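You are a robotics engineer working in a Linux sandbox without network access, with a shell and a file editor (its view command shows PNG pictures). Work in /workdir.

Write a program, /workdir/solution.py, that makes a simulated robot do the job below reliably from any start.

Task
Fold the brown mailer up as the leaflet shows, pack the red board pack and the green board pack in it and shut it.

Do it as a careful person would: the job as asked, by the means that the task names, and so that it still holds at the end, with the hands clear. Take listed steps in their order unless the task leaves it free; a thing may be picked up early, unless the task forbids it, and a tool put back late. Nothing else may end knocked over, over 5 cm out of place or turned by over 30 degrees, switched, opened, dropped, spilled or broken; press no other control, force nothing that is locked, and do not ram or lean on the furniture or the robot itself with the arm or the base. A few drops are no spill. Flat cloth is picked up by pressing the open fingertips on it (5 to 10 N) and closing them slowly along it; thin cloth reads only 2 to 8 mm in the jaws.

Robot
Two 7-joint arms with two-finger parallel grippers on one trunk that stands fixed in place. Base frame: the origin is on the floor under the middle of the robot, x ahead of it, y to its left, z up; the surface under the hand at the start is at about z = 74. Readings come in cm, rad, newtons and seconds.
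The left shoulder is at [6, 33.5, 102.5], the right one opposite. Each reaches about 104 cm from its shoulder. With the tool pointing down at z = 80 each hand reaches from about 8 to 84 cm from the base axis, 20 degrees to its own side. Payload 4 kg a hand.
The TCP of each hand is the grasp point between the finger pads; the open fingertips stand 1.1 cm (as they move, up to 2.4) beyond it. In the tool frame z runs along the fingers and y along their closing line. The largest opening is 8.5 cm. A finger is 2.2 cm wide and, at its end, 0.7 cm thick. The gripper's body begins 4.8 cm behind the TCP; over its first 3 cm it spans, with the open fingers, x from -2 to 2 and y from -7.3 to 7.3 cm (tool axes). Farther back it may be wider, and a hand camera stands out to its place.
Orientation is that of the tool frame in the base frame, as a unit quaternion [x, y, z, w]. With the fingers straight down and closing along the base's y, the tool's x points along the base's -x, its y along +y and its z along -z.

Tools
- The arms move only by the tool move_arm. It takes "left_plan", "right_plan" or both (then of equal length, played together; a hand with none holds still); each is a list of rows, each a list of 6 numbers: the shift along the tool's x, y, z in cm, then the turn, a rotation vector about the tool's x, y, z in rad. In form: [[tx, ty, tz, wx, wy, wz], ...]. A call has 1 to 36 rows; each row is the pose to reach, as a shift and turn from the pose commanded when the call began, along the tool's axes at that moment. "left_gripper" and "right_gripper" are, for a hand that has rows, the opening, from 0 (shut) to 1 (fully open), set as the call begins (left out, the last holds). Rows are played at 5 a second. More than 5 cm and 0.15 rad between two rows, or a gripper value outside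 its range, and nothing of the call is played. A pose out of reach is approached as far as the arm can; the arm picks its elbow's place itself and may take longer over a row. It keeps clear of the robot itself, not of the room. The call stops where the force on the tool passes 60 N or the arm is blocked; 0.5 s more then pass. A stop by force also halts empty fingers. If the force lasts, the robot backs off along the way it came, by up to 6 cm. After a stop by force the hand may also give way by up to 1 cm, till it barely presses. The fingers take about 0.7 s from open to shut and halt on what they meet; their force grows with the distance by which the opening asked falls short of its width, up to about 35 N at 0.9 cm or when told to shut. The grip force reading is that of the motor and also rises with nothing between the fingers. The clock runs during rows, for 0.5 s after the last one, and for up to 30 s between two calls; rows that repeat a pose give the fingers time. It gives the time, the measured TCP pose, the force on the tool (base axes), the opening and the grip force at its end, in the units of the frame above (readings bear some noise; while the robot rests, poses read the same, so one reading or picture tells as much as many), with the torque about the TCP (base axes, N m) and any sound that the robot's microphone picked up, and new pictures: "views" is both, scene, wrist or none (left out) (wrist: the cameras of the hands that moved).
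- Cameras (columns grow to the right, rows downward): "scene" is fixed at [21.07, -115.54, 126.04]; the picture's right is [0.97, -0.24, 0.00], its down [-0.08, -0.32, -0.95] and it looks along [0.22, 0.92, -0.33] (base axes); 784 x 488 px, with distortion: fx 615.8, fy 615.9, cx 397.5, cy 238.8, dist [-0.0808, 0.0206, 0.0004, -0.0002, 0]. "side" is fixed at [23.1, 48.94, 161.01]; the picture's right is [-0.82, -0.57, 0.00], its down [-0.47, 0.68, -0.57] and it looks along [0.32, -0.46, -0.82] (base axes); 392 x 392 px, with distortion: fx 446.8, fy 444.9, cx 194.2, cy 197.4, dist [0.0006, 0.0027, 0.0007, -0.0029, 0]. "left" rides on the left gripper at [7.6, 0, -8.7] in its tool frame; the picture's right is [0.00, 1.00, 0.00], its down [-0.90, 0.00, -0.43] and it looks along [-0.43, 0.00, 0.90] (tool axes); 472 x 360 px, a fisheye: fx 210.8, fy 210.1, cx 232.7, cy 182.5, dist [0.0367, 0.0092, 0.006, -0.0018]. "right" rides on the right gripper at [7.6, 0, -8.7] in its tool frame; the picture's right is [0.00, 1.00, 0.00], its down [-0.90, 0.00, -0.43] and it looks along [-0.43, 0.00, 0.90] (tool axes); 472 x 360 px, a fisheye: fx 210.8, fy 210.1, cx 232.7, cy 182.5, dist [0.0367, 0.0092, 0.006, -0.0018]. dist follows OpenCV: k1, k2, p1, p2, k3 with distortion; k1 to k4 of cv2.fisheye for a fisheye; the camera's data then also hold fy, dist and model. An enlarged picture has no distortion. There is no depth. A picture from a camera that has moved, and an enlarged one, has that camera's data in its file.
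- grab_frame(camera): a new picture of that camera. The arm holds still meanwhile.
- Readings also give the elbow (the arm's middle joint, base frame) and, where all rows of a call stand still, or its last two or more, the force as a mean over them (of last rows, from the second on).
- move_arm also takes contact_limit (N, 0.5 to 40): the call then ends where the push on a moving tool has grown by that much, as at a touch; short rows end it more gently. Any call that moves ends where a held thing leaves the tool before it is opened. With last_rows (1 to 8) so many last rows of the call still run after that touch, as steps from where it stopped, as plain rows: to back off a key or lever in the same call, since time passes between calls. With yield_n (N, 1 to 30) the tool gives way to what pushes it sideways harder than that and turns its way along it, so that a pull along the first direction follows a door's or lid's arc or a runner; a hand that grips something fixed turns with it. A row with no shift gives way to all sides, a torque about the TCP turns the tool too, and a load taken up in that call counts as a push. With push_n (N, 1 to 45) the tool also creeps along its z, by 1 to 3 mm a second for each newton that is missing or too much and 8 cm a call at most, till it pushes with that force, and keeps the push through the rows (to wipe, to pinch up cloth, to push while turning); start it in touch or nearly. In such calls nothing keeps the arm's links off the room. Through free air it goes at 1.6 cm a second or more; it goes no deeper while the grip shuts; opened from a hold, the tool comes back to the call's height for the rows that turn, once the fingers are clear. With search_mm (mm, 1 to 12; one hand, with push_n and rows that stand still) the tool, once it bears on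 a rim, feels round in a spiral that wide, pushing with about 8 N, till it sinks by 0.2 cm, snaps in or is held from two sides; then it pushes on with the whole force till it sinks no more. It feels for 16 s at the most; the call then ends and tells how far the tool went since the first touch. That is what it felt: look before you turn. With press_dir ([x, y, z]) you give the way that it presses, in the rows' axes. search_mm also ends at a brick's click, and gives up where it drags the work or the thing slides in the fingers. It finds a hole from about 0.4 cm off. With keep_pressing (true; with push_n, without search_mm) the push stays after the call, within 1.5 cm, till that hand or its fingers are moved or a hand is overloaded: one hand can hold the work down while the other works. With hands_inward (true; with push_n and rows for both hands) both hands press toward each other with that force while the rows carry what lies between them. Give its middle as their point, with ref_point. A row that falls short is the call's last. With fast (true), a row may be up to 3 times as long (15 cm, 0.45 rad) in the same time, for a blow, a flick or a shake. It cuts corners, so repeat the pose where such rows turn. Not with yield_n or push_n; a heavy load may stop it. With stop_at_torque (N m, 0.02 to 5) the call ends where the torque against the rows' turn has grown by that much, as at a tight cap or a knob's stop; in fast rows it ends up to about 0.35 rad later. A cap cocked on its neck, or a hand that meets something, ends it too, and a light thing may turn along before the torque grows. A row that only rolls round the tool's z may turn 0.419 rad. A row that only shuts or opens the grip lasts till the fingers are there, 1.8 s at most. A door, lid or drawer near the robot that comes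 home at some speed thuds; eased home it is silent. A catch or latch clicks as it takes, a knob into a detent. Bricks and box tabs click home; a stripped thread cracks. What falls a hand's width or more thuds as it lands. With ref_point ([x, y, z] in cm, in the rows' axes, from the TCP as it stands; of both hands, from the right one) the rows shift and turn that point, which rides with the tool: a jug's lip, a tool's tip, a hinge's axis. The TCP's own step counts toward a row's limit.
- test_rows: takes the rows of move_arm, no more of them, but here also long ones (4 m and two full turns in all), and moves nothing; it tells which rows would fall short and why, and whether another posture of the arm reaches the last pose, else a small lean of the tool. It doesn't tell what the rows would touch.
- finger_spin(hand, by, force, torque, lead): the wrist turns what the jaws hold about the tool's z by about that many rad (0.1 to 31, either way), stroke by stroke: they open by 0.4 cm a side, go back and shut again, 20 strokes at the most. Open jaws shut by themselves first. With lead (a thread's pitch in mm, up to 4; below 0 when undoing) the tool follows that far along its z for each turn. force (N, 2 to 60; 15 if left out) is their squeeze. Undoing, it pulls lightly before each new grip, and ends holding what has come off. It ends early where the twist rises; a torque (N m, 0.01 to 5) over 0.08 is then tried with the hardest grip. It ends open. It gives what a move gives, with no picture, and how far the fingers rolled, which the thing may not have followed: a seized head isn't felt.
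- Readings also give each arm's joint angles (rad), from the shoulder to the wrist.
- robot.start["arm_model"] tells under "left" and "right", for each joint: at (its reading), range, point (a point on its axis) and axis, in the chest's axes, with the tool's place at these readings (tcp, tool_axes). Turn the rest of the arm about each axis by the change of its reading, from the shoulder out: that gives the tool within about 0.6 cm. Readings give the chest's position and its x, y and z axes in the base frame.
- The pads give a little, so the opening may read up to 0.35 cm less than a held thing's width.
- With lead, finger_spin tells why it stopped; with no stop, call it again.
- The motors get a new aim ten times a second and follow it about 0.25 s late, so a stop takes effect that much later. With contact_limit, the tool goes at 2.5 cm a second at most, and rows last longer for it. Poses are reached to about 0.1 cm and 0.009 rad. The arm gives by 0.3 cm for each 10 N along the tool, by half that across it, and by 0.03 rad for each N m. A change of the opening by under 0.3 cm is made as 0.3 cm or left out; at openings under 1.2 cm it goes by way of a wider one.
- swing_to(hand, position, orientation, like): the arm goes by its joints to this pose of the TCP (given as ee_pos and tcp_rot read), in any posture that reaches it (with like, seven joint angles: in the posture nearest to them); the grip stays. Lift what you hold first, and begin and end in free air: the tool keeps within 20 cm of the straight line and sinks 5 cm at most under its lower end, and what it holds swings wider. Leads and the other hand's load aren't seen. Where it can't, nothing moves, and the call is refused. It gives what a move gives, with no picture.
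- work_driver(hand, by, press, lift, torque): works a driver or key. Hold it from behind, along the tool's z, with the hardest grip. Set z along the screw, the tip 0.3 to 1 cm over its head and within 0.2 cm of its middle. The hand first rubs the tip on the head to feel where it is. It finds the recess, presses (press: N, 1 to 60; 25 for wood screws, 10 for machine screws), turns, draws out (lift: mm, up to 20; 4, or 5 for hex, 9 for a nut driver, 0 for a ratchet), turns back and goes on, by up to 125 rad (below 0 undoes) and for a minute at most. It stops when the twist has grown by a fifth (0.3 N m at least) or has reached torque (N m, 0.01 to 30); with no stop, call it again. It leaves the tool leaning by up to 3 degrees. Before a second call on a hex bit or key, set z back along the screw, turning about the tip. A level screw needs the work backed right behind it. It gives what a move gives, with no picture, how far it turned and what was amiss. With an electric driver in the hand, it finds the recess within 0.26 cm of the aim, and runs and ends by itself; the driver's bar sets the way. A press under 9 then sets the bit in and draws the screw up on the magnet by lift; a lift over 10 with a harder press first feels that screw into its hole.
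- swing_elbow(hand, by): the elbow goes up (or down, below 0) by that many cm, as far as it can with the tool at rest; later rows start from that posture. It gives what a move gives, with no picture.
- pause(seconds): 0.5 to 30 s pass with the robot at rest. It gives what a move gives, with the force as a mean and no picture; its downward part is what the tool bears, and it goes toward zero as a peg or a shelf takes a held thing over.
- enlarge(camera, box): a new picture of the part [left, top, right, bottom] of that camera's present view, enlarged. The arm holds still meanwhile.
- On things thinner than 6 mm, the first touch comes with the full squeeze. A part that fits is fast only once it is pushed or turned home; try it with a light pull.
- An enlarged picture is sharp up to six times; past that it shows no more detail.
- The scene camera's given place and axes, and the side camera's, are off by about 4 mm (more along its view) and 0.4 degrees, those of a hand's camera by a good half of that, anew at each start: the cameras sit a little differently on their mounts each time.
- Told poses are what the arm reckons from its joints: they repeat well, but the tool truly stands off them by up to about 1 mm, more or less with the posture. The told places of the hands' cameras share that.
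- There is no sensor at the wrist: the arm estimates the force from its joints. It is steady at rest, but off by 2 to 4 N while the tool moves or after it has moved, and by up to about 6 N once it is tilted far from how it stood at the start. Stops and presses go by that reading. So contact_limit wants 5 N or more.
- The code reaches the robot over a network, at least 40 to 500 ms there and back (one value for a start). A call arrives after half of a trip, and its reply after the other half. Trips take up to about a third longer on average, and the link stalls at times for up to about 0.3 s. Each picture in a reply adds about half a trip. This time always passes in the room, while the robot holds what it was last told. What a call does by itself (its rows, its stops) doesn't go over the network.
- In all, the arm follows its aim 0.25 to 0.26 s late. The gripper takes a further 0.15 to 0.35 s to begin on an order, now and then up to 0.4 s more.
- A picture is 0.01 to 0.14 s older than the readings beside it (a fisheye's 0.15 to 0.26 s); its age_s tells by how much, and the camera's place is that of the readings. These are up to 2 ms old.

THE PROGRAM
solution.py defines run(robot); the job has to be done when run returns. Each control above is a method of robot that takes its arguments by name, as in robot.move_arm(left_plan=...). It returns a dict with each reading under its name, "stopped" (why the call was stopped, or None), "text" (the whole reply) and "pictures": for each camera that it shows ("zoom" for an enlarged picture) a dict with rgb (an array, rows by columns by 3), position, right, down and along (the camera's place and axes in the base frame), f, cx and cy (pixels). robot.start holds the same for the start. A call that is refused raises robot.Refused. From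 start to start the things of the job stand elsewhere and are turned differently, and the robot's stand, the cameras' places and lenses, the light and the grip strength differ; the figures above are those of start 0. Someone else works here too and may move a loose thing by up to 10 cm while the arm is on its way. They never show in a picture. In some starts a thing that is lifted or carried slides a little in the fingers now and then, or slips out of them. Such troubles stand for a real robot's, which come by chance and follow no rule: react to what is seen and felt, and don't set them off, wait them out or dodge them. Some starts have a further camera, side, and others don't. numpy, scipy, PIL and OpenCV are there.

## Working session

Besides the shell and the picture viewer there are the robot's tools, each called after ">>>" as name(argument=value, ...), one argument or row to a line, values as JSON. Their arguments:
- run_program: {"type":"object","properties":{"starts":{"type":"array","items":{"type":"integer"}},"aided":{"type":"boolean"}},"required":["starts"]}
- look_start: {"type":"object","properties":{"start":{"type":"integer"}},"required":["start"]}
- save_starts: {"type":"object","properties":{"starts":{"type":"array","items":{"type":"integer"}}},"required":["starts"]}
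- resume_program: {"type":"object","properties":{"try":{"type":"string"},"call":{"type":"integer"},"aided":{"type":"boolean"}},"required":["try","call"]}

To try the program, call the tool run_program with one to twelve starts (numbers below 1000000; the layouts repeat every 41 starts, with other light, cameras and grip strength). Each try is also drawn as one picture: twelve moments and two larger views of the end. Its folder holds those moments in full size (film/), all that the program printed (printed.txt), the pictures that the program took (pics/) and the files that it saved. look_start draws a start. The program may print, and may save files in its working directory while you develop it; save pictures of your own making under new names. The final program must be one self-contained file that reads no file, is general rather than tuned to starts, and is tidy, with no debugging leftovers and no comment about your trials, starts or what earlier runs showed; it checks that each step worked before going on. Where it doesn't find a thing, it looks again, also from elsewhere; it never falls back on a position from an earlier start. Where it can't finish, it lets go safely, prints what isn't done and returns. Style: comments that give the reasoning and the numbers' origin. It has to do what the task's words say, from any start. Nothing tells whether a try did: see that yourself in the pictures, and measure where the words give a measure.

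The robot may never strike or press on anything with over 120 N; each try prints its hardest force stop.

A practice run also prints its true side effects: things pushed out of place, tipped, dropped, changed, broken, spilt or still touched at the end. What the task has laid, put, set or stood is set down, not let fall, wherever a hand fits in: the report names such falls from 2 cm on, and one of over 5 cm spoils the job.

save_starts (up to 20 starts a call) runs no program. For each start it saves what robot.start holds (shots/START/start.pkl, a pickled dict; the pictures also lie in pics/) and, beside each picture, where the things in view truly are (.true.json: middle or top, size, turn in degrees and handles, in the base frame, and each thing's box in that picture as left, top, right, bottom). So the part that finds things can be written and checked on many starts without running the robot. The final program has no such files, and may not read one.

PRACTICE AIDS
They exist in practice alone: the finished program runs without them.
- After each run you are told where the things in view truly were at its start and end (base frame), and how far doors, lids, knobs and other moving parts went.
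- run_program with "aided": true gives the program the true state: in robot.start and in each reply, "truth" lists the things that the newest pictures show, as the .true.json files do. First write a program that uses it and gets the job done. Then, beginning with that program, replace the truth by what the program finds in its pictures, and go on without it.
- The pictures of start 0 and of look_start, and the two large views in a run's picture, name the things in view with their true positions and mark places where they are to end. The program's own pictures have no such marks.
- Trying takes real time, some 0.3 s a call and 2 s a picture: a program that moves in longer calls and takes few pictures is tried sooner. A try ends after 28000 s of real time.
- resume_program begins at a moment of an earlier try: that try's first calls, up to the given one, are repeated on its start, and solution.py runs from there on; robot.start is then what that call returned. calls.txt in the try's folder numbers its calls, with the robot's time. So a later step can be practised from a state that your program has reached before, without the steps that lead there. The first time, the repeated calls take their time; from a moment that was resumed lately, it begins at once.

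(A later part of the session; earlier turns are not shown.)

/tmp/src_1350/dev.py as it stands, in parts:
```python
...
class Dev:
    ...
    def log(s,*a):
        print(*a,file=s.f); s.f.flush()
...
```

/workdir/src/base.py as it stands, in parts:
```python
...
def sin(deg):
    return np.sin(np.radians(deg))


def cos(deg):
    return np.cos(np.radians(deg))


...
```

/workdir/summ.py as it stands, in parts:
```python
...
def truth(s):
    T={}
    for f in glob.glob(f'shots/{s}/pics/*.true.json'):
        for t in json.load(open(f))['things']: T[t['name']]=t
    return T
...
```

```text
truly, at the end (base frame, cm): brown mailer middle [54.4, 0.8, 74.1], turned 90.0 degrees; red board pack middle [54.7, 4.5, 75.2], turned -89.0 degrees; brown mailer inside top [54.0, 0.8, 74.2], turned 90.0 degrees; green board pack middle [54.9, -2.5, 75.2], turned 90.0 degrees; brown mailer right wall top middle [54.4, 9.4, 78.8], turned to 91.5 degrees (shut 90.0, open 0.0); brown mailer left wall top middle [54.4, -7.8, 78.8], turned to 91.1 degrees (shut 90.0, open 0.0); brown mailer right back ear middle [51.3, 9.4, 76.2], turned to 89.5 degrees (shut 90.0, open 0.0); brown mailer right outer wall middle [54.4, 9.7, 76.5], turned to 89.5 degrees (shut 90.0, open 0.0); brown mailer right lid wing middle [54.6, 8.9, 76.9], turned to 87.4 degrees (shut 90.0, open 0.0); brown mailer right inner wall middle [54.4, 9.2, 76.5], turned to 88.8 degrees (shut 90.0, open 0.0); brown mailer right front ear middle [57.6, 9.4, 76.3], turned to 89.5 degrees (shut 90.0, open 0.0); brown mailer left back ear middle [51.3, -7.8, 76.2], turned to 89.5 degrees (shut 90.0, open 0.0); brown mailer left outer wall middle [54.4, -8.0, 76.5], turned to 89.4 degrees (shut 90.0, open 0.0); brown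 mailer left lid wing middle [54.6, -7.2, 76.9], turned to 88.0 degrees (shut 90.0, open 0.0); brown mailer left inner wall middle [54.4, -7.6, 76.5], turned to 88.6 degrees (shut 90.0, open 0.0); brown mailer left front ear middle [57.6, -7.8, 76.3], turned to 89.5 degrees (shut 90.0, open 0.0)
truly, parts that move: brown mailer left inner wall turns from 90 (shut) to 0 (open) degrees: 0 at the start, -27.4 to 106.1 on the way, 88.6 at the end; brown mailer left wall top turns from 90 (shut) to 0 (open) degrees: 0 at the start, 0 to 133.3 on the way, 91.1 at the end; brown mailer left front ear turns from 90 (shut) to 0 (open) degrees: -0 at the start, -26.4 to 155.7 on the way, 89.5 at the end; brown mailer left outer wall turns from 90 (shut) to 0 (open) degrees: -0 at the start, -0 to 90.5 on the way, 89.4 at the end; brown mailer left back ear turns from 90 (shut) to 0 (open) degrees: 0 at the start, -23.9 to 152.2 on the way, 89.5 at the end; brown mailer right front ear turns from 90 (shut) to 0 (open) degrees: -0 at the start, -26.4 to 156.2 on the way, 89.5 at the end; brown mailer right inner wall turns from 90 (shut) to 0 (open) degrees: 0 at the start, -26.4 to 105.5 on the way, 88.8 at the end; brown mailer right wall top turns from 90 (shut) to 0 (open) degrees: 0 at the start, 0 to 133.2 on the way, 91.5 at the end

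start 13: the program ran to its end; ended at 757 s after 376 calls; force stops 0; side effects: none; picture: runs/051_start13/film.png
truly, at the start (base frame, cm): brown mailer middle [61.0, 15.8, 74.1], turned -55.0 degrees; red board pack middle [64.9, 40.4, 75.0], turned -178.0 degrees; brown mailer inside top [61.4, 16.0, 74.2], turned -55.0 degrees; green board pack middle [71.6, -11.9, 75.0], turned 20.0 degrees; brown mailer left inner wall middle [51.8, 29.2, 74.1], turned to 0.0 degrees (shut 90.0, open 0.0); brown mailer left wall top middle [53.2, 27.2, 74.1], turned to 0.0 degrees (shut 90.0, open 0.0); brown mailer left back ear middle [61.2, 29.3, 74.1], turned to 0.0 degrees (shut 90.0, open 0.0); brown mailer left outer wall middle [54.7, 25.0, 74.1], turned to -0.0 degrees (shut 90.0, open 0.0); brown mailer left lid wing middle [68.8, 32.9, 74.1], turned to 0.0 degrees (shut 90.0, open 0.0); brown mailer left front ear middle [48.4, 20.5, 74.1], turned to -0.0 degrees (shut 90.0, open 0.0); brown mailer back wall middle [67.6, 20.3, 74.1], turned to -0.0 degrees (shut 90.0, open 0.0); brown mailer lid middle [74.1, 24.8, 74.1], turned to -0.0 degrees (shut 90.0, open 0.0); brown mailer front wall middle [54.5, 11.3, 74.1], turned to 0.0 degrees (shut 90.0, open 0.0); green hose plug middle [71.2, -56.6, 74.7], turned 0.0 degrees; brown mailer tuck flap middle [80.3, 29.0, 74.1], turned to -0.0 degrees (shut 90.0, open 0.0); red hose plug middle [75.4, -58.1, 74.7], turned 0.0 degrees
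truly, at the end (base frame, cm): brown mailer middle [54.4, 0.7, 74.1], turned 92.0 degrees; red board pack middle [54.8, 4.3, 75.2], turned -88.0 degrees; brown mailer inside top [54.0, 0.7, 74.2], turned 92.0 degrees; green board pack middle [54.9, -2.5, 75.2], turned 92.0 degrees; brown mailer right wall top middle [54.1, 9.3, 78.8], turned to 90.2 degrees (shut 90.0, open 0.0); brown mailer left wall top middle [54.6, -7.9, 78.8], turned to 90.2 degrees (shut 90.0, open 0.0); brown mailer right outer wall middle [54.1, 9.5, 76.5], turned to 89.5 degrees (shut 90.0, open 0.0); brown mailer right back ear middle [51.0, 9.2, 76.2], turned to 89.5 degrees (shut 90.0, open 0.0); brown mailer right lid wing middle [54.3, 8.8, 76.9], turned to 87.3 degrees (shut 90.0, open 0.0); brown mailer right inner wall middle [54.1, 9.1, 76.5], turned to 90.2 degrees (shut 90.0, open 0.0); brown mailer left back ear middle [51.5, -8.0, 76.2], turned to 89.5 degrees (shut 90.0, open 0.0); brown mailer left outer wall middle [54.6, -8.2, 76.5], turned to 89.4 degrees (shut 90.0, open 0.0); brown mailer right front ear middle [57.3, 9.4, 76.3], turned to 89.5 degrees (shut 90.0, open 0.0); brown mailer left inner wall middle [54.6, -7.7, 76.5], turned to 89.6 degrees (shut 90.0, open 0.0); brown mailer left lid wing middle [54.7, -7.3, 76.9], turned to 90.2 degrees (shut 90.0, open 0.0); brown mailer left front ear middle [57.8, -7.8, 76.3], turned to 89.5 degrees (shut 90.0, open 0.0)
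truly, parts that move: brown mailer left inner wall turns from 90 (shut) to 0 (open) degrees: 0 at the start, -24.6 to 104.4 on the way, 89.6 at the end; brown mailer left wall top turns from 90 (shut) to 0 (open) degrees: 0 at the start, 0 to 131.4 on the way, 90.2 at the end; brown mailer left back ear turns from 90 (shut) to 0 (open) degrees: 0 at the start, -20.4 to 154 on the way, 89.5 at the end; brown mailer left outer wall turns from 90 (shut) to 0 (open) degrees: -0 at the start, -0.1 to 90.5 on the way, 89.4 at the end; brown mailer left lid wing turns from 90 (shut) to 0 (open) degrees: 0 at the start, -0.4 to 156.4 on the way, 90.2 at the end; brown mailer left front ear turns from 90 (shut) to 0 (open) degrees: -0 at the start, -27.7 to 157.2 on the way, 89.5 at the end; brown mailer back wall turns from 90 (shut) to 0 (open) degrees: -0 at the start, -0.2 to 149.4 on the way, 90.8 at the end; brown mailer lid turns from 90 (shut) to 0 (open) degrees: -0 at the start, -14.1 to 91.3 on the way, 91.3 at the end

start 15: the program ran to its end; ended at 671 s after 328 calls; force stops 0; side effects: none; picture: runs/051_start15/film.png
truly, at the start (base frame, cm): brown mailer middle [56.7, -10.8, 74.1], turned -3.0 degrees; red board pack middle [66.0, 18.8, 75.0], turned 40.0 degrees; brown mailer inside top [56.7, -10.4, 74.2], turned -3.0 degrees; green board pack middle [61.7, -39.3, 75.0], turned 102.0 degrees; brown mailer front wall middle [56.3, -18.7, 74.1], turned to 0.0 degrees (shut 90.0, open 0.0); brown mailer left front ear middle [45.3, -18.1, 74.1], turned to -0.0 degrees (shut 90.0, open 0.0); brown mailer right front ear middle [67.3, -19.2, 74.1], turned to -0.0 degrees (shut 90.0, open 0.0); brown mailer left lid wing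 middle [47.8, 5.7, 74.1], turned to 0.0 degrees (shut 90.0, open 0.0); brown mailer left back ear middle [46.1, -2.5, 74.1], turned to 0.0 degrees (shut 90.0, open 0.0); brown mailer left outer wall middle [45.5, -10.3, 74.1], turned to -0.0 degrees (shut 90.0, open 0.0); brown mailer right outer wall middle [67.9, -11.4, 74.1], turned to -0.0 degrees (shut 90.0, open 0.0); brown mailer lid middle [57.5, 4.9, 74.1], turned to -0.0 degrees (shut 90.0, open 0.0); brown mailer left wall top middle [42.9, -10.1, 74.1], turned to -0.0 degrees (shut 90.0, open 0.0); brown mailer tuck flap middle [57.9, 12.4, 74.1], turned to -0.0 degrees (shut 90.0, open 0.0); brown mailer right wall top middle [70.4, -11.5, 74.1], turned to 0.0 degrees (shut 90.0, open 0.0); brown mailer back wall middle [57.1, -2.9, 74.1], turned to -0.0 degrees (shut 90.0, open 0.0)
truly, at the end (base frame, cm): brown mailer middle [50.5, 1.2, 74.1], turned 92.0 degrees; red board pack middle [50.8, 5.0, 75.2], turned 92.0 degrees; brown mailer inside top [50.1, 1.2, 74.2], turned 92.0 degrees; brown mailer right wall top middle [50.2, 9.8, 78.8], turned to 90.8 degrees (shut 90.0, open 0.0); brown mailer right outer wall middle [50.1, 10.0, 76.5], turned to 89.5 degrees (shut 90.0, open 0.0); brown mailer left wall top middle [50.8, -7.4, 78.8], turned to 90.6 degrees (shut 90.0, open 0.0); brown mailer right lid wing middle [50.3, 9.3, 76.9], turned to 87.4 degrees (shut 90.0, open 0.0); brown mailer right inner wall middle [50.2, 9.6, 76.5], turned to 89.5 degrees (shut 90.0, open 0.0); brown mailer right front ear middle [53.3, 9.9, 76.3], turned to 89.5 degrees (shut 90.0, open 0.0); brown mailer right back ear middle [47.0, 9.7, 76.2], turned to 89.5 degrees (shut 90.0, open 0.0); brown mailer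 left outer wall middle [50.8, -7.7, 76.5], turned to 89.4 degrees (shut 90.0, open 0.0); brown mailer left lid wing middle [51.0, -6.8, 76.9], turned to 88.6 degrees (shut 90.0, open 0.0); brown mailer left back ear middle [47.7, -7.5, 76.2], turned to 89.5 degrees (shut 90.0, open 0.0); brown mailer left inner wall middle [50.8, -7.1, 76.5], turned to 88.5 degrees (shut 90.0, open 0.0); brown mailer left front ear middle [54.0, -7.3, 76.3], turned to 89.5 degrees (shut 90.0, open 0.0); brown mailer lid middle [50.5, 1.2, 78.6], turned to 91.1 degrees (shut 90.0, open 0.0)
truly, parts that move: brown mailer front wall turns from 90 (shut) to 0 (open) degrees: 0 at the start, 0 to 149.6 on the way, 89.4 at the end; brown mailer left front ear turns from 90 (shut) to 0 (open) degrees: -0 at the start, -27.7 to 156 on the way, 89.5 at the end; brown mailer right front ear turns from 90 (shut) to 0 (open) degrees: -0 at the start, -27.7 to 155.7 on the way, 89.5 at the end; brown mailer left lid wing turns from 90 (shut) to 0 (open) degrees: 0 at the start, -1.6 to 152.2 on the way, 88.6 at the end; brown mailer left back ear turns from 90 (shut) to 0 (open) degrees: 0 at the start, -21.8 to 153.4 on the way, 89.5 at the end; brown mailer left outer wall turns from 90 (shut) to 0 (open) degrees: -0 at the start, -0 to 90.5 on the way, 89.4 at the end; brown mailer right outer wall turns from 90 (shut) to 0 (open) degrees: -0 at the start, -0.2 to 90.5 on the way, 89.5 at the end; brown mailer lid turns from 90 (shut) to 0 (open) degrees: -0 at the start, -16.2 to 91.1 on the way, 91.1 at the end

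start 17: the program ran to its end; ended at 733 s after 308 calls; force stops 0; side effects: none; picture: runs/051_start17/film.png
truly, at the start (base frame, cm): brown mailer middle [60.1, -7.0, 74.1], turned 160.0 degrees; red board pack middle [61.8, 28.8, 75.0], turned -81.0 degrees; brown mailer inside top [59.9, -7.4, 74.2], turned 160.0 degrees; green board pack middle [74.7, -31.1, 75.0], turned -132.0 degrees; brown mailer tuck flap middle [52.2, -29.0, 74.1], turned to -0.0 degrees (shut 90.0, open 0.0); brown mailer right lid wing middle [45.5, -18.9, 74.1], turned to 0.0 degrees (shut 90.0, open 0.0); brown mailer lid middle [54.7, -21.9, 74.1], turned to -0.0 degrees (shut 90.0, open 0.0); brown mailer left lid wing middle [63.8, -25.4, 74.1], turned to 0.0 degrees (shut 90.0, open 0.0); brown mailer right back ear middle [47.1, -10.7, 74.1], turned to 0.0 degrees (shut 90.0, open 0.0); brown mailer back wall middle [57.4, -14.5, 74.1], turned to -0.0 degrees (shut 90.0, open 0.0); brown mailer right front ear middle [52.3, 4.0, 74.1], turned to -0.0 degrees (shut 90.0, open 0.0); brown mailer right inner wall middle [44.7, -1.5, 74.1], turned to 0.0 degrees (shut 90.0, open 0.0); brown mailer left back ear middle [67.8, -18.1, 74.1], turned to 0.0 degrees (shut 90.0, open 0.0); brown mailer right wall top middle [47.1, -2.4, 74.1], turned to 0.0 degrees (shut 90.0, open 0.0); brown mailer right outer wall middle [49.5, -3.2, 74.1], turned to -0.0 degrees (shut 90.0, open 0.0); brown mailer front wall middle [62.7, 0.4, 74.1], turned to 0.0 degrees (shut 90.0, open 0.0)
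truly, at the end (base frame, cm): brown mailer middle [54.4, -1.2, 74.1], turned 87.0 degrees; red board pack middle [54.7, 2.5, 75.2], turned -92.0 degrees; brown mailer inside top [54.0, -1.2, 74.2], turned 87.0 degrees; green board pack middle [54.6, -4.6, 75.2], turned 87.0 degrees; brown mailer left wall top middle [54.0, -9.9, 78.8], turned to 90.9 degrees (shut 90.0, open 0.0); brown mailer left outer wall middle [53.9, -10.1, 76.5], turned to 89.4 degrees (shut 90.0, open 0.0); brown mailer left back ear middle [50.8, -9.7, 76.2], turned to 89.5 degrees (shut 90.0, open 0.0); brown mailer left lid wing middle [54.1, -9.3, 76.9], turned to 87.9 degrees (shut 90.0, open 0.0); brown mailer left inner wall middle [54.0, -9.6, 76.5], turned to 89.0 degrees (shut 90.0, open 0.0); brown mailer right wall top middle [54.8, 7.4, 78.8], turned to 91.1 degrees (shut 90.0, open 0.0); brown mailer left front ear middle [57.2, -10.0, 76.3], turned to 89.5 degrees (shut 90.0, open 0.0); brown mailer right back ear middle [51.6, 7.5, 76.2], turned to 89.5 degrees (shut 90.0, open 0.0); brown mailer right outer wall middle [54.8, 7.6, 76.5], turned to 89.5 degrees (shut 90.0, open 0.0); brown mailer right lid wing middle [54.9, 6.8, 76.9], turned to 87.5 degrees (shut 90.0, open 0.0); brown mailer right inner wall middle [54.8, 7.1, 76.5], turned to 89.1 degrees (shut 90.0, open 0.0); brown mailer right front ear middle [58.0, 7.2, 76.3], turned to 89.5 degrees (shut 90.0, open 0.0)
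truly, parts that move: brown mailer tuck flap turns from 90 (shut) to 0 (open) degrees: -0 at the start, -5.2 to 108.8 on the way, 88.2 at the end; brown mailer right lid wing turns from 90 (shut) to 0 (open) degrees: 0 at the start, 0 to 153.4 on the way, 87.5 at the end; brown mailer lid turns from 90 (shut) to 0 (open) degrees: -0 at the start, -15 to 91.2 on the way, 91.2 at the end; brown mailer left lid wing turns from 90 (shut) to 0 (open) degrees: 0 at the start, 0 to 151.3 on the way, 87.9 at the end; brown mailer right back ear turns from 90 (shut) to 0 (open) degrees: 0 at the start, -20.1 to 154.5 on the way, 89.5 at the end; brown mailer back wall turns from 90 (shut) to 0 (open) degrees: -0 at the start, -0.7 to 149.3 on the way, 90.1 at the end; brown mailer right front ear turns from 90 (shut) to 0 (open) degrees: -0 at the start, -27.5 to 156.6 on the way, 89.5 at the end; brown mailer right inner wall turns from 90 (shut) to 0 (open) degrees: 0 at the start, -23.5 to 106 on the way, 89.1 at the end

start 19: the program ran to its end; ended at 671 s after 326 calls; force stops 0; side effects: none; picture: runs/051_start19/film.png
truly, at the start (base frame, cm): brown mailer middle [61.5, 2.2, 74.1], turned 102.0 degrees; red board pack middle [64.9, 30.1, 75.0], turned -136.0 degrees; brown mailer inside top [61.2, 2.1, 74.2], turned 102.0 degrees; green board pack middle [54.9, -31.6, 75.0], turned -113.0 degrees; brown mailer left lid wing middle [47.8, -10.6, 74.1], turned to 0.0 degrees (shut 90.0, open 0.0); brown mailer left back ear middle [56.1, -10.1, 74.1], turned to 0.0 degrees (shut 90.0, open 0.0); brown mailer left inner wall middle [64.9, -13.8, 74.1], turned to 0.0 degrees (shut 90.0, open 0.0); brown mailer left wall top middle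 [64.3, -11.3, 74.1], turned to 0.0 degrees (shut 90.0, open 0.0); brown mailer left outer wall middle [63.8, -8.7, 74.1], turned to -0.0 degrees (shut 90.0, open 0.0); brown mailer lid middle [46.1, -1.0, 74.1], turned to -0.0 degrees (shut 90.0, open 0.0); brown mailer tuck flap middle [38.7, -2.5, 74.1], turned to -0.0 degrees (shut 90.0, open 0.0); brown mailer back wall middle [53.8, 0.6, 74.1], turned to -0.0 degrees (shut 90.0, open 0.0); brown mailer left front ear middle [71.4, -7.0, 74.1], turned to -0.0 degrees (shut 90.0, open 0.0); locating pin middle [54.5, 75.7, 76.6], turned 90.0 degrees; pin holder middle [54.5, 73.0, 74.8], turned -90.0 degrees; brown mailer right lid wing middle [43.9, 8.5, 74.1], turned to 0.0 degrees (shut 90.0, open 0.0)
truly, at the end (base frame, cm): brown mailer middle [50.8, -1.2, 74.1], turned 89.0 degrees; red board pack middle [51.1, 2.4, 75.2], turned -91.0 degrees; brown mailer inside top [50.4, -1.1, 74.2], turned 89.0 degrees; green board pack middle [51.0, -4.5, 75.2], turned -91.0 degrees; brown mailer left wall top middle [50.6, -9.8, 78.8], turned to 90.0 degrees (shut 90.0, open 0.0); brown mailer right wall top middle [51.0, 7.5, 78.8], turned to 91.0 degrees (shut 90.0, open 0.0); brown mailer left outer wall middle [50.6, -10.0, 76.5], turned to 89.4 degrees (shut 90.0, open 0.0); brown mailer left lid wing middle [50.8, -9.2, 76.9], turned to 88.7 degrees (shut 90.0, open 0.0); brown mailer left inner wall middle [50.6, -9.5, 76.5], turned to 89.2 degrees (shut 90.0, open 0.0); brown mailer left back ear middle [47.5, -9.7, 76.2], turned to 89.5 degrees (shut 90.0, open 0.0); brown mailer left front ear middle [53.8, -9.8, 76.3], turned to 89.5 degrees (shut 90.0, open 0.0); brown mailer right outer wall middle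 [51.0, 7.7, 76.5], turned to 89.5 degrees (shut 90.0, open 0.0); brown mailer right lid wing middle [51.1, 6.9, 76.9], turned to 87.4 degrees (shut 90.0, open 0.0); brown mailer right inner wall middle [51.0, 7.2, 76.5], turned to 89.3 degrees (shut 90.0, open 0.0); brown mailer right back ear middle [47.8, 7.5, 76.2], turned to 89.5 degrees (shut 90.0, open 0.0); brown mailer right front ear middle [54.2, 7.4, 76.3], turned to 89.5 degrees (shut 90.0, open 0.0)
truly, parts that move: brown mailer left lid wing turns from 90 (shut) to 0 (open) degrees: 0 at the start, 0 to 149.5 on the way, 88.7 at the end; brown mailer left back ear turns from 90 (shut) to 0 (open) degrees: 0 at the start, -22.9 to 153.6 on the way, 89.5 at the end; brown mailer left inner wall turns from 90 (shut) to 0 (open) degrees: 0 at the start, -26.3 to 104.4 on the way, 89.2 at the end; brown mailer left wall top turns from 90 (shut) to 0 (open) degrees: 0 at the start, 0 to 130.4 on the way, 90 at the end; brown mailer left outer wall turns from 90 (shut) to 0 (open) degrees: -0 at the start, -0.2 to 90.5 on the way, 89.4 at the end; brown mailer lid turns from 90 (shut) to 0 (open) degrees: -0 at the start, -13.7 to 91.1 on the way, 91.1 at the end; brown mailer tuck flap turns from 90 (shut) to 0 (open) degrees: -0 at the start, -7.3 to 107.6 on the way, 88.3 at the end; brown mailer back wall turns from 90 (shut) to 0 (open) degrees: -0 at the start, -0.5 to 150.3 on the way, 90.7 at the end
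```

```bash
cd /workdir; cp -r src /tmp/src_051; cat > fin <<'E'
#!/usr/bin/env python3
# fin RUN: true end state (aided runs), troubles, hardest forces
import sys,glob,json,re,numpy as np
for d in sorted(glob.glob('/workdir/runs/%03d_*'%int(sys.argv[1]))):
    T={}; F=[]
    for l in open(d+'/truth.jsonl'):
        j=json.loads(l); T.update({t['name']:t for t in j['truth']})
        F+=[(round(float(np.linalg.norm(j['r'][h+'_wrist_force']))),j['n'],j['tag']) for h in('left','right') if h+'_wrist_force' in j['r']]
    A=[t['now'] for k,t in T.items() if 'now' in t and 'mailer' in k]; out=[d.split('/')[-1]]
    if A:
        m=T['brown mailer']; a=np.radians(m['yaw']); R=np.array([[np.cos(a),np.sin(a)],[-np.sin(a),np.cos(a)]])
        out+=[len(A),min(A),max(A)]+[(R@(np.array(T[c+' board pack']['centre'][:2])-m['centre'][:2])).round(1).tolist() for c in('red','green')]
    print(*out,max(F),*[l.strip()[:110]+';' for l in open(d+'/log.txt') if l.startswith(('TROUBLE','DONE','INJ'))])
E
chmod +x fin; ./fin 51; ./sm 51 SEEN | sed 's/SEEN [0-9]* //g; s/q0.9[0-9] //g' | cut -c1-700
```

```text
051_start0 16 87.4 91.2 [3.4, -0.3] [-3.4, -0.5] (30, 221, 'sidewal') DONE 896.2;
051_start10 16 88.4 91.1 [3.6, -0.3] [-3.4, -0.5] (32, 241, 'sidewal') DONE 817.7;
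051_start12 16 87.4 91.5 [3.7, -0.3] [-3.3, -0.5] (28, 239, 'sidewal') DONE 713.2;
051_start13 16 87.3 91.3 [3.6, -0.5] [-3.2, -0.4] (29, 238, 'sidewal') DONE 757.3;
051_start15 16 87.4 91.1 [3.8, -0.4] [-3.2, -0.2] (29, 191, 'sidewal') DONE 670.4;
051_start16 16 87.7 91.1 [3.9, -0.4] [-3.5, -0.3] (31, 183, 'sidewal') DONE 727.2;
051_start17 16 87.5 91.2 [3.7, -0.1] [-3.4, -0.4] (28, 166, 'sidewal') DONE 732.0;
051_start19 16 87.4 91.1 [3.6, -0.2] [-3.3, -0.3] (30, 144, 'sidewal') DONE 671.2;
051_start5 16 88.1 91.2 [3.8, -0.0] [-3.2, -0.5] (30, 155, 'sidewal') TROUBLE packing the green pack is not where it was; DONE 645.3;
051_start9 16 87.6 91.1 [3.7, -0.2] [-3.2, -0.3] (29, 178, 'sidewal') DONE 659.0;
== 051_start0
[-0.04,-0.08] -0.1 ;[-0.02,-0.09] -0.1 ;[-0.01,-0.07] -0.2 ;[0.01,-0.09] -0.2 front7/0;[0.03,-0.09] -0.1 front7/0;[-0.02,-0.11] -0.2 ;[0.01,-0.12] -0.1 backear-:8/-10;[0.03,-0.09] -0.1 ;[0.05,-0.1] -0.1 front80/88;[-0.03,-0.05] -0.3 front81/88;[0.1,-0.1] 0.0 ;[0.05,-0.1] 0.1 ;[0.05,-0.11] -0.1 tuck44/49;[0.05,-0.1] -0.1 tuck43/49;[0.07,-0.1] -0.1 tuck43/49 wing+:91/86;[0.05,-0.09] -0.3 ;
== 051_start10
[-0.04,-0.04] -0.1 ;q1.00 [-0.01,-0.04] -0.1 ;[-0.03,-0.04] -0.3 ;[-0.06,-0.06] -0.3 ;[-0.03,-0.08] -0.3 ;[-0.03,-0.1] -0.6 ;[-0.08,-0.05] -0.3 front82/87 backear-:12/-5;[-0.09,-0.09] -0.2 front81/87;[-0.02,-0.13] -0.3 front81/88;[-0.06,-0.04] 0.2 front81/88;[-0.11,0.01] 0.0 ;[-0.01,-0.05] -0.2 ;[-0.02,-0.07] -0.4 tuck44/50 wing+:93/86;[-0.03,-0.08] -0.3 tuck44/50 wing+:94/86;[0.0,-0.08] -0.3 tuck44/50 wing+:94/86;[-0.02,-0.06] 0.1  red0.5;
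== 051_start12
[-0.04,-0.05] -0.2 ;[-0.02,0.0] -0.1 inner-:32/25;[0.06,-0.07] -0.2 front8/0 inner-:32/26;[0.04,-0.03] -0.2 front7/0 inner-:32/26;[-0.03,-0.06] -0.1 ;[-0.01,-0.07] -0.2 backear-:8/-8;[0.01,-0.06] -0.1 inner-:31/26;[0.02,-0.05] -0.4 front81/87 inner-:32/26;[-0.01,0.02] -0.3 front81/87 inner-:31/26;[0.07,0.01] -0.0 ;[0.06,-0.03] 0.1 ;[0.01,-0.02] -0.0 ;[0.03,-0.02] -0.1 ;[0.06,-0.02] -0.2 tuck43/49;[0.1,0.01] -0.1  green0.5;
== 051_start13
[0.04,0.03] 0.1 ;[0.06,0.01] 0.1 ;[0.04,-0.0] 0.3 ;[0.07,-0.04] 0.1 front7/0;q0.88 [0.02,-0.0] 0.1 ;[-0.02,0.0] 0.1 backear-:12/-7;[0.0,0.03] 0.1 front82/88;[0.04,0.02] 0.0 front82/88;[0.04,0.07] 0.2 front82/88;[0.05,-0.01] -0.1 ;[0.07,-0.01] -0.0 ;[0.06,-0.0] -0.2 outer-:95/90;[0.05,0.0] -0.1 outer-:95/90;[0.03,0.0] 0.0 outer-:95/90 wing-:96/90;[-0.0,-0.02] -0.0 wing-:96/90;
== 051_start15
[-0.03,-0.02] 0.3 ;[-0.0,-0.01] 0.4 ;q0.89 [-0.02,0.01] 0.5 ;[-0.05,0.0] 0.6 ;[-0.02,0.05] 0.4 ;[0.02,0.02] 0.3 front80/88;[-0.0,0.03] 0.2 front81/88;[-0.03,0.02] 0.0 ;[-0.05,-0.03] 0.3 ;[-0.04,0.03] 0.5 wing-:92/86;[-0.05,0.03] 0.4 outer-:95/89 wing-:92/86;[-0.03,0.0] 0.4 outer-:95/89 wing-:93/86 red0.5;[-0.03,0.03] 0.4  red0.5;
== 051_start16
[-0.07,0.01] -0.0 ;[-0.11,-0.07] -0.1 ;[-0.07,-0.06] 0.1 inner-:32/26;[-0.04,-0.03] 0.0 front7/0;[-0.11,-0.04] 0.1 ;[-0.13,0.0] 0.1 ;[-0.13,0.04] 0.1 front81/87;[-0.05,-0.03] -0.0 front81/87;[-0.06,0.01] -0.1 front82/87;[-0.03,-0.0] 0.0 ;[-0.02,-0.0] -0.0 ;[-0.02,-0.0] 0.1 tuck44/49;[-0.02,-0.02] -0.1 tuck43/49;[-0.01,-0.04] -0.3 tuck43/49 red0.5;[0.0,-0.02] -0.1  red0.5;
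== 051_start17
[0.05,-0.07] -0.1 ;[0.01,-0.03] -0.1 ;[-0.0,-0.07] -0.0 ;[0.06,-0.01] 0.1 ;[0.06,-0.05] 0.1 ;[0.02,0.0] 0.2 ;[0.05,-0.03] -0.1 ;[0.02,-0.03] -0.1 ;[0.03,-0.03] -0.1 outer+:95/90 outer-:95/89 wing-:91/86;[0.04,-0.04] -0.0 wing+:93/87 outer-:95/89 wing-:92/86;[-0.0,-0.03] 0.0 wing+:93/87 outer-:95/89 wing-:92/86;[0.0,-0.04] 0.1 wing+:93/88;
== 051_start19
[0.0,-0.03] 0.1 ;[-0.0,-0.04] 0.1 front6/0;[-0.04,-0.01] 0.2 ;[-0.07,-0.01] -0.0 front82/87 backear+:8/-8;[0.06,0.0] 0.3 front82/87 backear+:8/-8;[0.09,-0.03] 0.1 front81/88;[-0.01,0.03] 0.3 front82/87;[0.08,-0.05] -0.0 ;[-0.01,-0.06] -0.0 ;[-0.01,-0.05] 0.0 wing+:91/85 wing-:90/85;[-0.03,-0.03] 0.0 outer+:95/90 wing+:92/85 outer-:95/90 wing-:91/85;[-0.04,-0.01] -0.0 wing+:93/85 outer-:95/89 wing-:92/85;[-0.05,-0.02] 0.1 wing+:93/87;
== 051_start5
[-0.09,0.0] 0.1 front7/0;[-0.13,0.04] 0.1 front82/87;[-0.19,0.06] -0.2 ;[-0.09,0.06] 0.2 front82/87;[-0.05,0.01] 0.1 front82/87;[-0.11,0.02] 0.0 front81/87;[-0.04,0.06] -0.1 ;[-0.04,0.01] -0.1 ;[-0.06,-0.0] -0.0 ;[-0.04,0.03] -0.1 ;[-0.02,0.02] -0.1 ;[-0.03,-0.03] -0.1 ;[-0.02,0.01] -0.1 ;
== 051_start9
[-0.09,0.01] 0.1 ;[-0.14,-0.03] 0.4 tuck13/0 inner+:32/26;q0.89 [-0.15,-0.01] 0.1 tuck10/0;[-0.1,-0.04] 0.2 ;[-0.08,0.07] 0.3 ;[-0.06,-0.01] 0.1 front82/88;[-0.08,0.07] 0.6 front82/88;[-0.06,0.03] -0.0 ;[-0.1,-0.0] 0.1 ;[-0.07,0.02] -0.1 wing-:89/84;[-0.1,0.01] -0.1 tuck44/49 wing-:89/84;[-0.09,-0.03] -0.2 wing+:90/84 wing-:90/84;[-0.1,-0.02] 0.1 ;
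```

```bash
cd /workdir; cat > /tmp/slide.py <<'E'
import json,glob,sys,numpy as np
from scipy.spatial.transform import Rotation as Rot
n=0
for d in sys.argv[1:]:
    ref={}
    for l in open(d+'/truth.jsonl'):
        j=json.loads(l); r=j['r']
        if 'left_ee_pos' not in r: continue
        for h in('left','right'):
            held=[t for t in j['truth'] if 'board pack' in t['name'] and np.linalg.norm(np.subtract(t['centre'],r[h+'_ee_pos']))<4.5] if r[h+'_gripper_force']>12 and r[h+'_opening']>4.6 else []
            if not held: ref.pop(h,None); continue
            t=held[0]; loc=Rot.from_quat(r[h+'_tcp_rot']).inv().apply(np.subtract(t['centre'],r[h+'_ee_pos']))
            if h not in ref: ref[h]=loc; n+=1
            if np.linalg.norm(loc-ref[h])>0.3 or t['tilt']>3: print(d[5:],j['n'],j['tag'],(loc-ref[h]).round(1),t['tilt'],t['foot_top_z'],r[h+'_gripper_force']); ref[h]=loc
print(n,'grips')
E
python3 /tmp/slide.py runs/04[4-7]* runs/051*
```

```text
046_start3 21 parking [0.  0.  0.3] 2 [74.7, 77.1] 33.1
046_start8 322 packing [1.2 0.  1.2] 1 [76.7, 79.0] 24.0
047_start18 306 packing [ 0.2 -0.   0.6] 6 [77.9, 80.8] 34.3
047_start4 309 packing [ 0.1 -0.1  0.6] 3 [78.0, 80.5] 26.4
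051_start16 23 parking [0.3 0.  1.1] 0 [74.0, 76.1] 34.3
051_start17 280 packing [-0.1 -0.  -0. ] 6 [74.8, 77.8] 38.8
78 grips
```

```bash
cd /workdir; ls; wc src/*.py solution.py; cat mk.sh; cat src/base.py
```

```text
ed.py
fin
lg
mk.sh
pics
reg.py
runs
shots
sm
solution.py
src
st
start0
summ.py
viz.py
z.py
   224   1223   9335 src/base.py
    85    404   5491 src/dev.py
    10     22    349 src/exp.py
    10     22    349 src/exp_whole.py
   743   4316  37093 src/job.py
   337   2199  18082 src/see.py
     1      1      9 src/state.py
  1400   8165  70359 solution.py
  2810  16352 141067 total
cd /workdir; cat src/base.py src/see.py src/job.py src/dev.py src/state.py src/exp.py > solution.py; python3 -c "import solution"
import itertools
import re
from collections import Counter, namedtuple
from functools import partial

import numpy as np
import cv2
from scipy import ndimage
from scipy.spatial.distance import cdist
from scipy.spatial.transform import Rotation as Rot

HANDS = ('left', 'right')
OTHER = {'left': 'right', 'right': 'left'}
SIDE = {'left': 1, 'right': -1}
HAND_AT = {1: 'left', -1: 'right'}
MID_SPIN = {'left': -30, 'right': 30}
FULL_OPEN = 8.5
MAX_ROWS = 36
UP = np.array([0.0, 0.0, 1.0])


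def unit(v):
    v = np.asarray(v, float)
    return v / np.linalg.norm(v)


def turn(axis, deg):
    return Rot.from_rotvec(unit(axis) * np.radians(deg)).as_matrix()


def sin(deg):
    return np.sin(np.radians(deg))


def cos(deg):
    return np.cos(np.radians(deg))


def wrap(deg, middle=0.0):
    return (deg - middle + 180) % 360 - 180 + middle


def bearing(v):
    return np.degrees(np.arctan2(v[1], v[0]))


def heading(deg):
    return np.array([cos(deg), sin(deg)])


def attitude(lean, spin):
    """Tool axes. From fingers-down with the camera toward the bearing `spin`, the hand's
    body is leant along the level vector `lean`, whose length is the angle in degrees."""
    tilt = Rot.from_rotvec(np.radians([-lean[1], lean[0], 0])).as_matrix()
    return tilt @ turn(UP, spin) @ np.diag([1.0, -1.0, -1.0])


def lean_and_spin(axes, hand):
    """The inverse of attitude, with the spin counted within the range of that hand's last joint."""
    back = -axes[:, 2]
    lean = heading(bearing(back)) * np.degrees(np.arccos(np.clip(back[2], -1, 1)))
    camera = Rot.from_rotvec(np.radians([lean[1], -lean[0], 0])).apply(axes[:, 0])
    return np.append(lean, wrap(bearing(camera), MID_SPIN[hand]))


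def between(hand, start, end, t):
    """The pose at the share t of the way; the hand spins the way round that its last joint allows."""
    a = (1 - t) * lean_and_spin(start[1], hand) + t * lean_and_spin(end[1], hand)
    return (1 - t) * start[0] + t * end[0], attitude(a[:2], a[2])


def tip_length(opening):
    """How far the fingertips stand beyond the TCP: they swing on 5.75 cm links, 1.1 cm open, 2.4 cm shut."""
    return np.sqrt(5.75**2 - (opening / 2 - 0.55)**2) - 3.3


def project(cam, pts):
    """Pixels (n, 2) of base-frame points, and which of them lie in the picture."""
    d = np.asarray(pts, float) - np.asarray(cam['position'])
    x, y, z = d @ np.asarray(cam['right']), d @ np.asarray(cam['down']), d @ np.asarray(cam['along'])
    k = cam.get('dist')
    if cam.get('model') == 'fisheye' and k is not None:
        r = np.hypot(x, y) + 1e-9
        t = np.arctan2(r, z)
        s = t * (1 + k[0] * t**2 + k[1] * t**4 + k[2] * t**6 + k[3] * t**8) / r
        a, b, ok = x * s, y * s, t < 1.05
    else:
        ok = z > 1
        a, b = x / np.maximum(z, 1), y / np.maximum(z, 1)
        r2 = a * a + b * b
        if k is not None and len(k) == 5:
            ok = ok & (r2 < 1.0)
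            g = 1 + k[0] * r2 + k[1] * r2**2 + k[4] * r2**3
            a, b = (a * g + 2 * k[2] * a * b + k[3] * (r2 + 2 * a * a),
                    b * g + k[2] * (r2 + 2 * b * b) + 2 * k[3] * a * b)
    px = np.stack([cam['cx'] + cam['f'] * a, cam['cy'] + cam.get('fy', cam['f']) * b], -1) - 0.5
    h, w = cam['rgb'].shape[:2]
    return px, ok & (px[..., 0] > 0) & (px[..., 0] < w - 1) & (px[..., 1] > 0) & (px[..., 1] < h - 1)


class Frame:
    def __init__(self, origin, yaw):
        self.origin, self.yaw, self.axes = np.array(origin, float), yaw, turn(UP, yaw)

    def at(self, local):
        return self.origin + np.asarray(local, float) @ self.axes.T

    def local(self, point):
        return (np.asarray(point, float) - self.origin) @ self.axes

    def sub(self, origin, yaw):
        return Frame(self.at(origin), self.yaw + yaw)

    def pose(self, place, lean, spin, point=(0, 0, 2.4), slant=0):
        """The tool pose that puts `point` (tool axes; the shut fingertips if left out) at `place`.
        `slant` turns the hand on about its closing line, which leaves the pads facing as they do."""
        axes = self.axes @ attitude(lean, spin) @ turn([0, 1, 0], slant)
        return self.at(place) - axes @ np.asarray(point, float), axes


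class Arms:
    def __init__(self, robot):
        self.robot = robot
        self.last = robot.start
        self.pose = {}
        self.grip = {}
        self.clicks = 0
        self.sync()

    def measured(self, hand):
        return (np.array(self.last[hand + '_ee_pos'], float),
                Rot.from_quat(self.last[hand + '_tcp_rot']).as_matrix())

    def force(self, hand):
        return np.array(self.last[hand + '_wrist_force'], float)

    def opening(self, hand):
        return self.last[hand + '_opening']

    def joints(self, hand):
        return np.degrees(self.last[hand + '_joint angles'])

    def sync(self, hands=HANDS):
        for hand in hands:
            self.pose[hand] = self.measured(hand)

    def pose_at(self, hand, joints):
        """The tool's pose at these joint angles, by the robot's model of its arm."""
        model = self.robot.start['arm_model'][hand]
        p, axes = np.array(model['tcp']), np.array(model['tool_axes']).T
        for point, axis, change in reversed(list(zip(model['point'], model['axis'], joints - np.degrees(model['at'])))):
            p, axes = point + turn(axis, change) @ (p - point), turn(axis, change) @ axes
        chest = np.array(self.robot.start['chest axes']).T
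        return self.robot.start['chest position'] + chest @ p, chest @ axes

    def swing(self, hand, joints):
        """Takes the arm to these joint angles. Returns whether the robot found a way there."""
        p, axes = self.pose_at(hand, joints)
        try:
            self.last = self.robot.swing_to(hand=hand, position=p.tolist(), like=np.radians(joints).tolist(),
                                            orientation=Rot.from_matrix(axes).as_quat().tolist())
        except self.robot.Refused:
            return False
        self.sync([hand])
        return True

    def rows(self, paths, step, swing):
        rows = {h: [] for h in paths}
        now = {h: self.pose[h] for h in paths}
        for i in range(max(len(p) for p in paths.values())):
            goal = {h: p[min(i, len(p) - 1)] for h, p in paths.items()}
            n = 1
            for h in paths:
                axes = [between(h, now[h], goal[h], t)[1] for t in (0, 0.05, 0.5, 0.55, 0.95, 1)]
                rate = max(Rot.from_matrix(a.T @ b).magnitude() / 0.05 for a, b in zip(axes[::2], axes[1::2]))
                n = max(n, int(np.ceil(max(np.linalg.norm(goal[h][0] - now[h][0]) / step, rate / swing))))
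            for h in paths:
                rows[h] += [between(h, now[h], goal[h], k / n) for k in range(1, n + 1)]
            now = goal
        return rows

    def plan(self, hand, rows):
        """The poses as move_arm takes them: shifts and turns from the pose now commanded."""
        p0, r0 = self.pose[hand]
        return [np.append(r0.T @ (p - p0), Rot.from_matrix(r0.T @ r).as_rotvec()).tolist() for p, r in rows]

    def reached(self, paths):
        """How many of the poses, one after the other, the robot says that it can reach."""
        plans = {h + '_plan': self.plan(h, rows[:MAX_ROWS]) for h, rows in self.rows(paths, 100, 1.2).items()}
        short = re.findall(r'short: row (\d+)', self.robot.test_rows(**plans)['text'])
        good = min([MAX_ROWS] + [int(row) - 1 for row in short])
        parts = ({h: path[:k + 1] for h, path in paths.items()} for k in range(max(map(len, paths.values()))))
        return sum(max(map(len, self.rows(part, 100, 1.2).values())) <= good for part in parts)

    def move(self, paths, step=4.5, swing=0.14, grip=None, hold=0, carrying=False, **options):
        """Takes the hands through their lists of poses, in step. Returns why it ended early, or None."""
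        rows = {h: r + r[-1:] * hold for h, r in self.rows(paths, step, swing).items()}
        total, i = len(next(iter(rows.values()))), 0
        while i < total:
            plans = {h: self.plan(h, rows[h][i:i + MAX_ROWS]) for h in rows}
            n = min([MAX_ROWS, total - i] + [k for plan in plans.values() for k, row in enumerate(plan)
                                             if np.linalg.norm(row[3:]) > 2.0])
            args = {h + '_plan': plan[:n] for h, plan in plans.items()}
            if grip:
                self.grip.update(grip)
                args.update({h + '_gripper': float(np.clip(g / FULL_OPEN, 0, 1)) for h, g in grip.items()})
            self.last = self.robot.move_arm(**args, **options)
            self.clicks += self.last['text'].count('click')
            why = self.last['stopped'] or ('short' if 'as far as the arm can' in self.last['text'] else None)
            if why and 'left the tool' in why and not carrying:
                for h in HANDS:
                    rows.setdefault(h, [self.pose[h]] * total)
                self.sync()
                i = min(i + int(re.search(r'row (\d+)', why).group(1)) - 1, total - 1)
                grip = dict(self.grip)
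                continue
            if why:
                self.sync(HANDS if self.last['stopped'] else rows)
                return why
            grip = None
            i += n
            for h in rows:
                self.pose[h] = rows[h][i - 1]
        return None
```

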